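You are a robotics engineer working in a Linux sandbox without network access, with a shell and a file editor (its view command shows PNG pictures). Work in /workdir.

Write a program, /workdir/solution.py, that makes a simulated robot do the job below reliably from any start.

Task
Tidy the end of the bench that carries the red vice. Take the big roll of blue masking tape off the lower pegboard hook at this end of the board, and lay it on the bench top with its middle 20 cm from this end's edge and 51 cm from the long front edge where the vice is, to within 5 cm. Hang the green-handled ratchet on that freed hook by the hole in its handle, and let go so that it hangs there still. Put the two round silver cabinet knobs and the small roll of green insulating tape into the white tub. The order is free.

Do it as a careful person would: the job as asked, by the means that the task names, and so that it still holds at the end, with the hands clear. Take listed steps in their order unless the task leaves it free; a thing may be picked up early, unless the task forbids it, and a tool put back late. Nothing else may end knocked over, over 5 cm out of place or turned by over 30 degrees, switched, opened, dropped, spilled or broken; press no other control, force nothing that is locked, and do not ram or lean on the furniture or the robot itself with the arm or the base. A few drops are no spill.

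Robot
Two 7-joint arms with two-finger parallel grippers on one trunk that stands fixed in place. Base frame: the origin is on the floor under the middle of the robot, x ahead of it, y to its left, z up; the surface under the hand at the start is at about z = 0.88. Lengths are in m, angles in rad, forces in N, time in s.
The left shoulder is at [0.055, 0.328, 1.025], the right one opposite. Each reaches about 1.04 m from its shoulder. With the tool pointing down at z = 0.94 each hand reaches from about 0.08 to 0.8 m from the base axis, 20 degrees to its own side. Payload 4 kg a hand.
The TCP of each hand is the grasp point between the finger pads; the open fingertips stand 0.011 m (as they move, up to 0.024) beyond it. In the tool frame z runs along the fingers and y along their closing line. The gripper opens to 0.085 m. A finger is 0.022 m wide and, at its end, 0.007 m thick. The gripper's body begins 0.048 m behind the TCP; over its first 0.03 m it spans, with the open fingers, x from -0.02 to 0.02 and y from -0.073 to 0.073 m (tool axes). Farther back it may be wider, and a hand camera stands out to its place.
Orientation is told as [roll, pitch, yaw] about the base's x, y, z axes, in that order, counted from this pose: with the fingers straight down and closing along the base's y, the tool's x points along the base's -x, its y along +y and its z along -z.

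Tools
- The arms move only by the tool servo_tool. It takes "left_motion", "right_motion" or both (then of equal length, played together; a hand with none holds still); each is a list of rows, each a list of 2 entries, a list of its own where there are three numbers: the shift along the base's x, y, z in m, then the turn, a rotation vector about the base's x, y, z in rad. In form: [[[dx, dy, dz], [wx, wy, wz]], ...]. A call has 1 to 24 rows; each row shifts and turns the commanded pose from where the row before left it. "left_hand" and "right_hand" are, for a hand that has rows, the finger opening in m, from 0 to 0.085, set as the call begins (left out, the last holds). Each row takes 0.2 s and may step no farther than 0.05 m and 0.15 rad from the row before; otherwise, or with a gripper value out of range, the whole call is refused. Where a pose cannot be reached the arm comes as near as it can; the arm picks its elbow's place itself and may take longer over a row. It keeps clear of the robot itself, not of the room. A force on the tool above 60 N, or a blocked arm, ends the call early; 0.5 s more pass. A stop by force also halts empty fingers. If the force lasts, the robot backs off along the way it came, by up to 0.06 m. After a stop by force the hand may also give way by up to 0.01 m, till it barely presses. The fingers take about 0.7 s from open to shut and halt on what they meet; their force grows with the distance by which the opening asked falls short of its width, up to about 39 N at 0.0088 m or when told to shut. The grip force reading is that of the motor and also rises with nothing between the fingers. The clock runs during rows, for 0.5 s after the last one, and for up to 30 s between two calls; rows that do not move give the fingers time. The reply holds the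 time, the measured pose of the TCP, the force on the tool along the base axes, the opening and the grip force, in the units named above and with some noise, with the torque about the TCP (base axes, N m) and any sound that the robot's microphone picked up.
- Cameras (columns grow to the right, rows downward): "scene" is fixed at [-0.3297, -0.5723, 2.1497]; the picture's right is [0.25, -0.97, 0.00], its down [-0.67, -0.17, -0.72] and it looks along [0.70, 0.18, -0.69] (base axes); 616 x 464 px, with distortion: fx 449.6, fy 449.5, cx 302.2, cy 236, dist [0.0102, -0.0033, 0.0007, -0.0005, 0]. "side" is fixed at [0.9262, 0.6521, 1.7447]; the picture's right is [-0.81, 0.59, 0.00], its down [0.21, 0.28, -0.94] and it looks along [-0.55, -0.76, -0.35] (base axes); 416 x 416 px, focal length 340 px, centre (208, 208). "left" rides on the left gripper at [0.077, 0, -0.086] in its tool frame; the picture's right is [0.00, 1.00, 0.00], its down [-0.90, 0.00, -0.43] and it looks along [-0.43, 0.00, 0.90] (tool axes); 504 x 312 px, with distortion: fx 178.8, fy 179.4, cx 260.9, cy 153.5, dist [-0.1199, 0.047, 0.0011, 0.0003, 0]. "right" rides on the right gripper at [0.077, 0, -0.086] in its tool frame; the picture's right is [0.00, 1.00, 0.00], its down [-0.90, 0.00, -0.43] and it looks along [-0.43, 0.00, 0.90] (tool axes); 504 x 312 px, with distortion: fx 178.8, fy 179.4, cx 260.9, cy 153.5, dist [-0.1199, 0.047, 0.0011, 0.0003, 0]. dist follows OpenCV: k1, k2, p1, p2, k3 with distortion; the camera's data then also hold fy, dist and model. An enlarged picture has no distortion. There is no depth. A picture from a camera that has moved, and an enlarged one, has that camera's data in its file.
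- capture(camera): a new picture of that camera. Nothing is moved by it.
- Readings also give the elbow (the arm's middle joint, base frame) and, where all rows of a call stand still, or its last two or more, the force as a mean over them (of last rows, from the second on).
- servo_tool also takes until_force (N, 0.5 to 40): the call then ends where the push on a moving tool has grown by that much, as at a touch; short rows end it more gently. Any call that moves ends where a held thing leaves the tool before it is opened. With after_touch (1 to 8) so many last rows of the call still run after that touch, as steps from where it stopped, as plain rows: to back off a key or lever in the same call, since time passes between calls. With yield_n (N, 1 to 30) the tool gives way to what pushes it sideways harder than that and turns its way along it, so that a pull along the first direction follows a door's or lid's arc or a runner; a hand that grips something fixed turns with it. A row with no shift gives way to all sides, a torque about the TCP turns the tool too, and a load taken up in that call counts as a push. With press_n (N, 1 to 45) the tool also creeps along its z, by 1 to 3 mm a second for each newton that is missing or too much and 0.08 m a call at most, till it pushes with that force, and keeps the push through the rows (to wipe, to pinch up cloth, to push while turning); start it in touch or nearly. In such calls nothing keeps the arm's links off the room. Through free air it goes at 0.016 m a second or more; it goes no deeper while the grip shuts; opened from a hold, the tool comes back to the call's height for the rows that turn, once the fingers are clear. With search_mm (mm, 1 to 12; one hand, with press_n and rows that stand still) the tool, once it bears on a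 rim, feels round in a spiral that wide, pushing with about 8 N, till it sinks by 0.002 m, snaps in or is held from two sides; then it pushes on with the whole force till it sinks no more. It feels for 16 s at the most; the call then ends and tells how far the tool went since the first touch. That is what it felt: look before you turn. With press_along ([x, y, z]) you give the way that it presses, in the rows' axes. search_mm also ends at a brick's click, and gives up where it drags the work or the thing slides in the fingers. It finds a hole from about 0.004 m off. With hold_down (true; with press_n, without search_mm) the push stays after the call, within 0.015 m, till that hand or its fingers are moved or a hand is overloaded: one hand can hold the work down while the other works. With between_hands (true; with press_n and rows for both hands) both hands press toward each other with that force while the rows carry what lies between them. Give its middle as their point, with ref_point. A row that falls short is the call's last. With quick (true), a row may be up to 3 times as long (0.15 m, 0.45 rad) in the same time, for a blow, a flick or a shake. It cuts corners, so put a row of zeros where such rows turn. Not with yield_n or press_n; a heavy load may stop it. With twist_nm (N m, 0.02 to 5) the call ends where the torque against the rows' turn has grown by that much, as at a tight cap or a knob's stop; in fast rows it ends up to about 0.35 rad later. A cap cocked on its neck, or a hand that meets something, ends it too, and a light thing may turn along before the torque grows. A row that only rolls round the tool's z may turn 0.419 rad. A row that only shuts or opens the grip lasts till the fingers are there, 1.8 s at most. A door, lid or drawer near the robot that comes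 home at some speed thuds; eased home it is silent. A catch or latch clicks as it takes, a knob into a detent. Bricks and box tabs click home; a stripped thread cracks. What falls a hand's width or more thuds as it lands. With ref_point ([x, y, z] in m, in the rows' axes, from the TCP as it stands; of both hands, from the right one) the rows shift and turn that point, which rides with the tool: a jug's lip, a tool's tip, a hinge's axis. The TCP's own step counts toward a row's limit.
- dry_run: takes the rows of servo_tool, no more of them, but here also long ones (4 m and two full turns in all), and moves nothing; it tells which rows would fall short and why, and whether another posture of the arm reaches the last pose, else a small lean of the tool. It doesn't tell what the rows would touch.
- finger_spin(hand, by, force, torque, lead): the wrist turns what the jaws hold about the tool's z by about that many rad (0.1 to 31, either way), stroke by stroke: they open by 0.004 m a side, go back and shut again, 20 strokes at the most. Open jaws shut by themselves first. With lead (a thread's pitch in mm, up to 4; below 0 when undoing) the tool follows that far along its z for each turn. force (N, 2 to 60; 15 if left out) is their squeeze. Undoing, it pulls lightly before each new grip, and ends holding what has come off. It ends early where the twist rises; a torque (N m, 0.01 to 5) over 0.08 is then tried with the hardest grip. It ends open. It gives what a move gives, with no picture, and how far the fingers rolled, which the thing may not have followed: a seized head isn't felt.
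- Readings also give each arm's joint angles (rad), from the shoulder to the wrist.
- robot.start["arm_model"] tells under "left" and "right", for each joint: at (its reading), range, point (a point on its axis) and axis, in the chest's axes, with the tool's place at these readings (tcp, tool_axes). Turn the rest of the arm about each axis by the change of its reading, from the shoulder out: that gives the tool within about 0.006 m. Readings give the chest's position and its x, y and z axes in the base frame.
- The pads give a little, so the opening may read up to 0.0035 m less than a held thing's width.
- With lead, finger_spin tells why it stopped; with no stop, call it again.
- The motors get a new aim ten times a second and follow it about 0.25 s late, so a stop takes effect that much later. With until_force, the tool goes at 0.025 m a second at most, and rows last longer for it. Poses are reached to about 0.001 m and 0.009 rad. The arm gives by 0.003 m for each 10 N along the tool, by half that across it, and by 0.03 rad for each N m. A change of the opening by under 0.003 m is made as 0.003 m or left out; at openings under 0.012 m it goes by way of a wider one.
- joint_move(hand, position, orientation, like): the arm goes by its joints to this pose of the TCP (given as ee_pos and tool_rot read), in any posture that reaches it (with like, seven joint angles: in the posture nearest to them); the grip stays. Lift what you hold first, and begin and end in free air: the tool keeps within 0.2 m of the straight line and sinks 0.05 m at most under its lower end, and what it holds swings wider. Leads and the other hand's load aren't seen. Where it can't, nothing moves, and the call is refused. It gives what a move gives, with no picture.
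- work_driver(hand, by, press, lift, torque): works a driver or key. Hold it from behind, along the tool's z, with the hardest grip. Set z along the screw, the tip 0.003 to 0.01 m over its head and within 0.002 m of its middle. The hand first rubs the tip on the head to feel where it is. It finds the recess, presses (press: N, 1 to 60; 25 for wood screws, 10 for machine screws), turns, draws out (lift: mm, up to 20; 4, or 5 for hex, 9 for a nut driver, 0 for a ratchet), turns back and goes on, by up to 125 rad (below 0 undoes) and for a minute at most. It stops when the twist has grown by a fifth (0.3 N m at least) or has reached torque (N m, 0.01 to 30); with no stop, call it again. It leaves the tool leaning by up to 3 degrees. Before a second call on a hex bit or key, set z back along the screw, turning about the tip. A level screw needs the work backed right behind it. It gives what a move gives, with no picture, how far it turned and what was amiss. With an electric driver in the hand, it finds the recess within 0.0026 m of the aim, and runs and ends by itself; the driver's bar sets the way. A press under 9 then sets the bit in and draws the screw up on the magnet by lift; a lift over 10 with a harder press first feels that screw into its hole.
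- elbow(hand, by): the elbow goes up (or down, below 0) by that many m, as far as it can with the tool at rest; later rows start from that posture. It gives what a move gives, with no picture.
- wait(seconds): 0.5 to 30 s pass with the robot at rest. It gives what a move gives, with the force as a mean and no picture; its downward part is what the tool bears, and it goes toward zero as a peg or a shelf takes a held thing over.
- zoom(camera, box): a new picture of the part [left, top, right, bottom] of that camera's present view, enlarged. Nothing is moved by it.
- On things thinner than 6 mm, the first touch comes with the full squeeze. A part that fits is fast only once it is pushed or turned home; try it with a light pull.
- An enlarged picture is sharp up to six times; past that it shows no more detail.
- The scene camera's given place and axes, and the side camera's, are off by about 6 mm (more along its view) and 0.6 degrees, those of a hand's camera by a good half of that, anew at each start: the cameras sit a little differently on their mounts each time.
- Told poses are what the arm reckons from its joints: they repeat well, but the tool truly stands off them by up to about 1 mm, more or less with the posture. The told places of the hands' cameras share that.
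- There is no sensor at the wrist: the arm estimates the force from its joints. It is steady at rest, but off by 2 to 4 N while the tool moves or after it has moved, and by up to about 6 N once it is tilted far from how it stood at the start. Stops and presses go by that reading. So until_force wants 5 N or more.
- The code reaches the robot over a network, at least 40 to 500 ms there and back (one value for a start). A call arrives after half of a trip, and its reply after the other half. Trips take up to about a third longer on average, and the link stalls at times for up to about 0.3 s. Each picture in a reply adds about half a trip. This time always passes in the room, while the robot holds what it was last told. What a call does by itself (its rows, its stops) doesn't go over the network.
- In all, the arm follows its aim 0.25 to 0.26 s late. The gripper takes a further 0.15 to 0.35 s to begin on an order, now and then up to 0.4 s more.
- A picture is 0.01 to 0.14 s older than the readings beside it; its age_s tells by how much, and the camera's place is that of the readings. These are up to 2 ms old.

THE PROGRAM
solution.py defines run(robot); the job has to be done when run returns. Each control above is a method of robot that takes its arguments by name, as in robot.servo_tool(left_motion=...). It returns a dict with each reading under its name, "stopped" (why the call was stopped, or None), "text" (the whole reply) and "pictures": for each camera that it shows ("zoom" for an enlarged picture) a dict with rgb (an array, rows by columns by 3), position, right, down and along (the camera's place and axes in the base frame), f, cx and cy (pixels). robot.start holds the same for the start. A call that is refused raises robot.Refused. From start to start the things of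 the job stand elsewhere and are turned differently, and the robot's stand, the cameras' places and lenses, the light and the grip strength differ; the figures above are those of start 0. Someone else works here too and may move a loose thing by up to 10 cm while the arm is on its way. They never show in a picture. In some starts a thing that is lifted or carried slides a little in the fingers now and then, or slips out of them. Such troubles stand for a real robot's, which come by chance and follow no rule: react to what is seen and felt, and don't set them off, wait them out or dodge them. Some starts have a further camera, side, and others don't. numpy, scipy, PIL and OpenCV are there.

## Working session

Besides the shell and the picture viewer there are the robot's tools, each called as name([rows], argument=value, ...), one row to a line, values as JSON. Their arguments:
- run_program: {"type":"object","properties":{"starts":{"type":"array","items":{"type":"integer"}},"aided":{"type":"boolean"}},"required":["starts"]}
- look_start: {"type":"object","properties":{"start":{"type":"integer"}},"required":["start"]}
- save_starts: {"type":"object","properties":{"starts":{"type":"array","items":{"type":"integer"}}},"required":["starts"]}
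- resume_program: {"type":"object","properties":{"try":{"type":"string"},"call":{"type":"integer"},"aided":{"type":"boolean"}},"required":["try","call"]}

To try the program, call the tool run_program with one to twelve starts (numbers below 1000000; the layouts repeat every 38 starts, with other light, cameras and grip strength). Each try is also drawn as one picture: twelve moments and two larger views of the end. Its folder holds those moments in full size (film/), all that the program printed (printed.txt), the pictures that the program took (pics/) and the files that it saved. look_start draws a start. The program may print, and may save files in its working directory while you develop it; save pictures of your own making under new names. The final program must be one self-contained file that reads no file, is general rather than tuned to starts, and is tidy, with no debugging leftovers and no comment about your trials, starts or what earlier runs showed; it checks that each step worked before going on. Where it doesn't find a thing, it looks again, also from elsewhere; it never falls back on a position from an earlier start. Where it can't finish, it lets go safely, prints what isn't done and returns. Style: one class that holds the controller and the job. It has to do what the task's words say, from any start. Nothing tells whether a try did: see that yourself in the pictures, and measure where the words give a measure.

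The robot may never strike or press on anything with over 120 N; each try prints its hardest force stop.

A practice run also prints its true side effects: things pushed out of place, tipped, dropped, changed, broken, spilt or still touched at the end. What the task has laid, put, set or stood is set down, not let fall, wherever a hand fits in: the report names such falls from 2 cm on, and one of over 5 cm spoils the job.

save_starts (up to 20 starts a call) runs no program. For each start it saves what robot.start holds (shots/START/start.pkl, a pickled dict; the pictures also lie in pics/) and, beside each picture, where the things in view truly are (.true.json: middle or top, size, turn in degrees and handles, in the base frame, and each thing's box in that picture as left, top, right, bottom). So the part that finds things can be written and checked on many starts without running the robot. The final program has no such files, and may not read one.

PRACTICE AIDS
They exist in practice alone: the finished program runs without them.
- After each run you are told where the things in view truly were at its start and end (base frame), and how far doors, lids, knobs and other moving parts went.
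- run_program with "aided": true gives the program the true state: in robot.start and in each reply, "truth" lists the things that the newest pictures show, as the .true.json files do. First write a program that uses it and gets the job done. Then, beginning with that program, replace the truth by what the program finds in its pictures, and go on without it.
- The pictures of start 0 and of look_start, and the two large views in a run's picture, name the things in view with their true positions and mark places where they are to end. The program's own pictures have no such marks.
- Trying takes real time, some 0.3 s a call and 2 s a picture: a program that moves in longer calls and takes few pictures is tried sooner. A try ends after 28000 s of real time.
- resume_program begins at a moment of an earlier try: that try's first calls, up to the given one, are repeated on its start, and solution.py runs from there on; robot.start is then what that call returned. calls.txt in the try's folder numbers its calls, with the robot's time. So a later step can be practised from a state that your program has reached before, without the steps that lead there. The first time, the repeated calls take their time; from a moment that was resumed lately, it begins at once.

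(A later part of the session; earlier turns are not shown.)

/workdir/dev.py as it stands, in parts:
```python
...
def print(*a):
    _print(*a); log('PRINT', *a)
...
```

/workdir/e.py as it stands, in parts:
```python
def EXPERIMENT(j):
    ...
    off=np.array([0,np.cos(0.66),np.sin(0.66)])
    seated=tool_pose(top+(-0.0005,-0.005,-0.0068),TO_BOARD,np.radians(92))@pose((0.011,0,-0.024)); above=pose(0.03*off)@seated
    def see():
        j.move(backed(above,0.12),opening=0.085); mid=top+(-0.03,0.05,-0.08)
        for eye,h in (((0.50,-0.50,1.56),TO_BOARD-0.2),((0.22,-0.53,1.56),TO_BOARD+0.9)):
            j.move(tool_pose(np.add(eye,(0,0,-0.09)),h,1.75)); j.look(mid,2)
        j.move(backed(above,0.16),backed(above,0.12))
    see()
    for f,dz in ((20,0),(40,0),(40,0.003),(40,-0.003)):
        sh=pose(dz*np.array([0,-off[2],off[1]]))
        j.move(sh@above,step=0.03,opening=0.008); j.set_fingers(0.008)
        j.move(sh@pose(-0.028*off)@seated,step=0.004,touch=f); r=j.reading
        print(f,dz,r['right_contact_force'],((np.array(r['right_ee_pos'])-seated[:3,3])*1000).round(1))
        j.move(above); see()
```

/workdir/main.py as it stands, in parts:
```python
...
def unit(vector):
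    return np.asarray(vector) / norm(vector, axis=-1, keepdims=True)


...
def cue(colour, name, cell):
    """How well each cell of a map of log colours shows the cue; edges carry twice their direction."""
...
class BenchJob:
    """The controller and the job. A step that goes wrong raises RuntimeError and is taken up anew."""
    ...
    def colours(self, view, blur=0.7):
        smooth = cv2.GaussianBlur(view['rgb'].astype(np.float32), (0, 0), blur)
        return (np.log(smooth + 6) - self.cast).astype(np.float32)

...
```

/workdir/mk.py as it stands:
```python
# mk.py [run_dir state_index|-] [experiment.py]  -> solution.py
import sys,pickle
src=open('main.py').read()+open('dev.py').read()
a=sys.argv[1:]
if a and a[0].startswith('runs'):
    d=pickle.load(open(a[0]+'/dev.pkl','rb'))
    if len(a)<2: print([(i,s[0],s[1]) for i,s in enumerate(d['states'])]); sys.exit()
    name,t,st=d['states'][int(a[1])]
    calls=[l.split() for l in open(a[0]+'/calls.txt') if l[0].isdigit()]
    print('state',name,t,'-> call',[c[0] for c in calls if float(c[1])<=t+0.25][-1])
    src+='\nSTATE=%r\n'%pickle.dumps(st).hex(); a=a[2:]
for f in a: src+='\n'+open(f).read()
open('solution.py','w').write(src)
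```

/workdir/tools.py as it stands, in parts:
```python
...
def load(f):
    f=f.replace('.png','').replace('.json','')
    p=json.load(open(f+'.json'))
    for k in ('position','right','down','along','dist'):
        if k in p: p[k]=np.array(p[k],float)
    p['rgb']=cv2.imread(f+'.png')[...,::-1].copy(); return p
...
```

View /workdir/tmp.png

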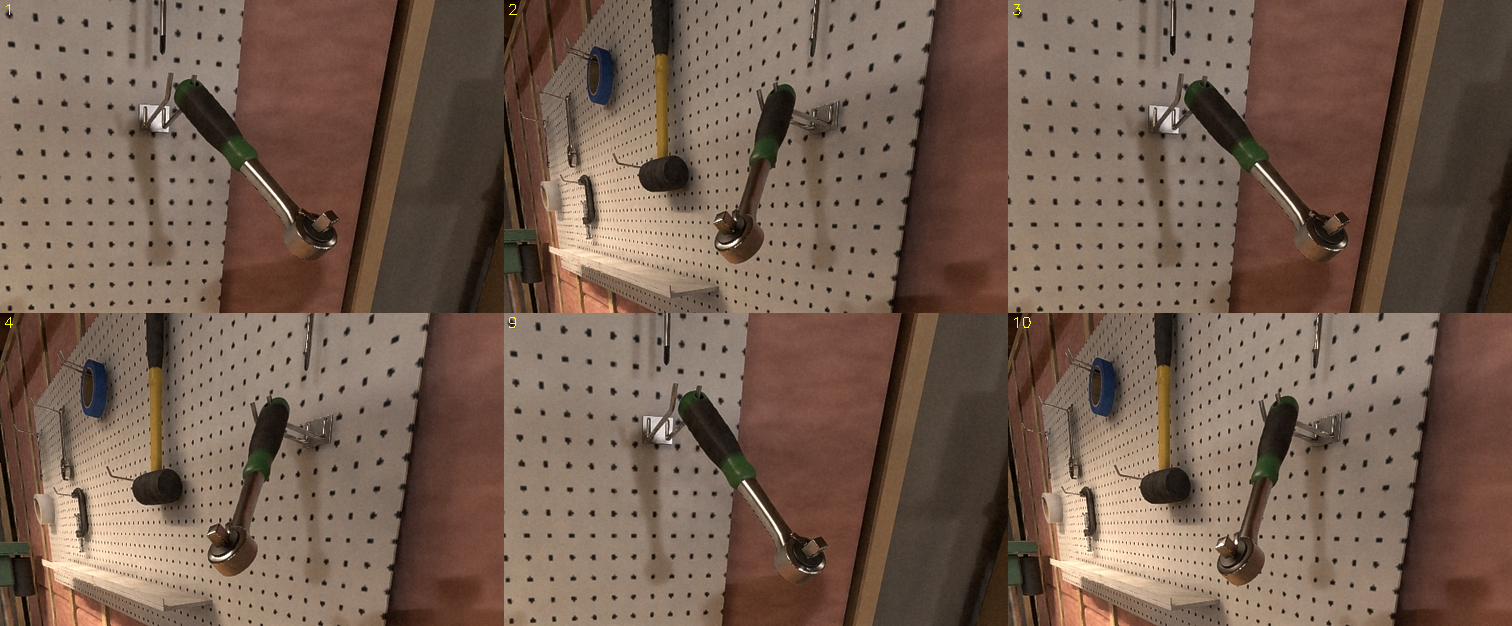

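```bash
cd /workdir && cat > t3.py <<'EOF'
from main import *
import pickle,sys
from scipy.optimize import minimize
d=pickle.load(open(f'runs/{sys.argv[1]}/dev.pkl','rb'))
j=BenchJob.__new__(BenchJob); j.cast=d['cast']; j.corner=d['corner']
V=d['views'][1:]
def tri(obs):
    A=np.zeros((3,3)); b=np.zeros(3)
    for v,uv in obs:
        r=unit(v['camera'][:3,:3]@np.r_[(uv-v['centre'])/v['f'],1]); M=np.eye(3)-np.outer(r,r); A+=M; b+=M@v['camera'][:3,3]
    return np.linalg.solve(A,b)
for k in range(0,len(V),2):
    obs=[]
    for v in V[k:k+2]:
        g=cue(j.colours(v),'green',0.001); n,lb,st,ce=cv2.connectedComponentsWithStats((g>0.5).astype('uint8'))
        i=1+np.argmax(st[1:,4]); obs.append((v,ce[i]))
    c=tri(obs); h=np.array([0.3915,-0.7327,1.632]); a=c-h
    print(k//2,(c*1000).round(1),'len %.1f'%(norm(a)*1000),'slope %.1f'%np.degrees(np.arctan2(a[1],-a[2])),'swing %.1f'%np.degrees(np.arcsin(-a[0]/norm(a))))
EOF
python3 t3.py 046_start1
```

```text
0 [ 363.2 -687.9 1580.6] len 73.8 slope 41.1 swing 22.5
1 [ 363.2 -688.3 1580.9] len 73.3 slope 41.0 swing 22.7
2 [ 363.4 -688.1 1580.5] len 73.7 slope 40.9 swing 22.4
3 [ 365.6 -690.4 1577.4] len 73.8 slope 37.8 swing 20.6
4 [ 366.4 -691.  1576.5] len 73.8 slope 36.9 swing 19.9
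```

```bash
cd /workdir && sed -i 's/for f,dz in ((20,0),(40,0),(40,0.003),(40,-0.003)):/for f,dz in ((25,0.004),(40,0.004),(40,0.006),(40,0.002),(40,0.004),(40,-0.002),(40,0.004)):/' e.py && python3 mk.py runs/034_start1 2 e.py
```

```text
state end 258.4 -> call 118
```

resume_program(try="runs/034_start1", call=118)

```text
start 1: the program ran to its end; ended at 389 s after 78 calls; force stops 0; side effects: none; picture: runs/047_start1/film.png
truly, at the start (base frame, m): masking tape middle [0.402, -0.794, 1.591], turned -11.0 degrees; ratchet middle [0.396, -0.448, 0.896], turned 44.0 degrees; bottom right pegboard hook top [0.402, -0.761, 1.629], turned 180.0 degrees; insulating tape middle [0.438, -0.289, 0.889], turned -11.0 degrees; weighing tub inside top [0.643, -0.212, 0.883], turned -114.0 degrees; cabinet knob middle [0.345, -0.33, 0.892], turned -28.0 degrees; cabinet knob middle [0.451, -0.172, 0.892], turned -45.0 degrees; vice jaw middle [0.34, -0.097, 0.958], slid to 0.0 (shut 0.0, open 0.064); weighing tub middle [0.643, -0.212, 0.905], turned -114.0 degrees; vice screw handle middle [0.316, -0.007, 0.93], turned to 0.0 degrees (shut 0.0, open 3840.0); bench grinder wheels middle [0.77, -0.43, 1.005], turned to 0.0 degrees (shut 0.0, open 180.0)
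truly, at the end (base frame, m): 
truly, parts that move: vice jaw slides from 0 (shut) to 64 (open) mm: 0 at the start, 0 to 0 on the way, 0 at the end; vice screw handle turns from 0 (shut) to 3840 (open) degrees: 0 at the start, 0 to 0 on the way, 0 at the end; bench grinder wheels turns from 0 (shut) to 180 (open) degrees: 0 at the start, 0 to 0 on the way, 0 at the end
held v 0 F [-5.7 -0.2  1.8] h [ -0.1  -7.1 -14.8] slope 41.1 side -0.5 sw 24.0 w 0.0151
25 0.004 [0.4, 7.8, -1.2] [-0.9 -2.6  3. ]
40 0.004 [1.1, 2.6, 1.4] [-2.1 -5.4  2.6]
40 0.006 [1.4, 0.7, 0.8] [ -1.1 -10.4   3.4]
40 0.002 [2.2, 9.0, 0.8] [-1.7 -1.  -0. ]
40 0.004 [2.7, 1.8, 3.5] [ -1.5 -17.2   3.6]
40 -0.002 [-0.1, 7.8, 0.3] [-1.6  1.4 -3.7]
40 0.004 [8.6, 17.7, 29.6] [ -1.9 -14.9   3.1]
Traceback (most recent call last):
  File "solution.py", line 1184, in run
    try: (EXPERIMENT or Dev.work)(job)
         ~~~~~~~~~~~~~~~~~~~~~~~~^^^^^
  File "solution.py", line 1227, in EXPERIMENT
    j.move(above); see()
    ~~~~~~^^^^^^^
  File "solution.py", line 345, in move
    return self.follow(way(self.aim, *stops, step=step), opening, touch)
           ~~~~~~~~~~~^^^^^^^^^^^^^^^^^^^^^^^^^^^^^^^^^^^^^^^^^^^^^^^^^^
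  File "solution.py", line 1131, in follow
    try: return super().follow(poses, opening, touch)
                ~~~~~~~~~~~~~~^^^^^^^^^^^^^^^^^^^^^^^
  File "solution.py", line 339, in follow
    raise RuntimeError(f'the arm was stopped: {stopped}' if stopped else 'the arm fell short')
RuntimeError: the arm fell short
```

```bash
cd /workdir && python3 t3.py 047_start1
```

```text
0 [ 363.3 -688.  1580.7] len 73.6 slope 41.1 swing 22.5
1 [ 363.6 -688.2 1580.5] len 73.5 slope 40.8 swing 22.3
2 [ 365.2 -690.2 1577.5] len 73.9 slope 38.0 swing 20.8
3 [ 366.7 -691.6 1575.7] len 74.0 slope 36.1 swing 19.6
4 [ 366.6 -691.9 1575.9] len 73.7 slope 36.1 swing 19.7
5 [ 366.9 -691.9 1575.6] len 73.8 slope 35.9 swing 19.5
6 [ 367.3 -692.  1575.1] len 74.0 slope 35.6 swing 19.1
```

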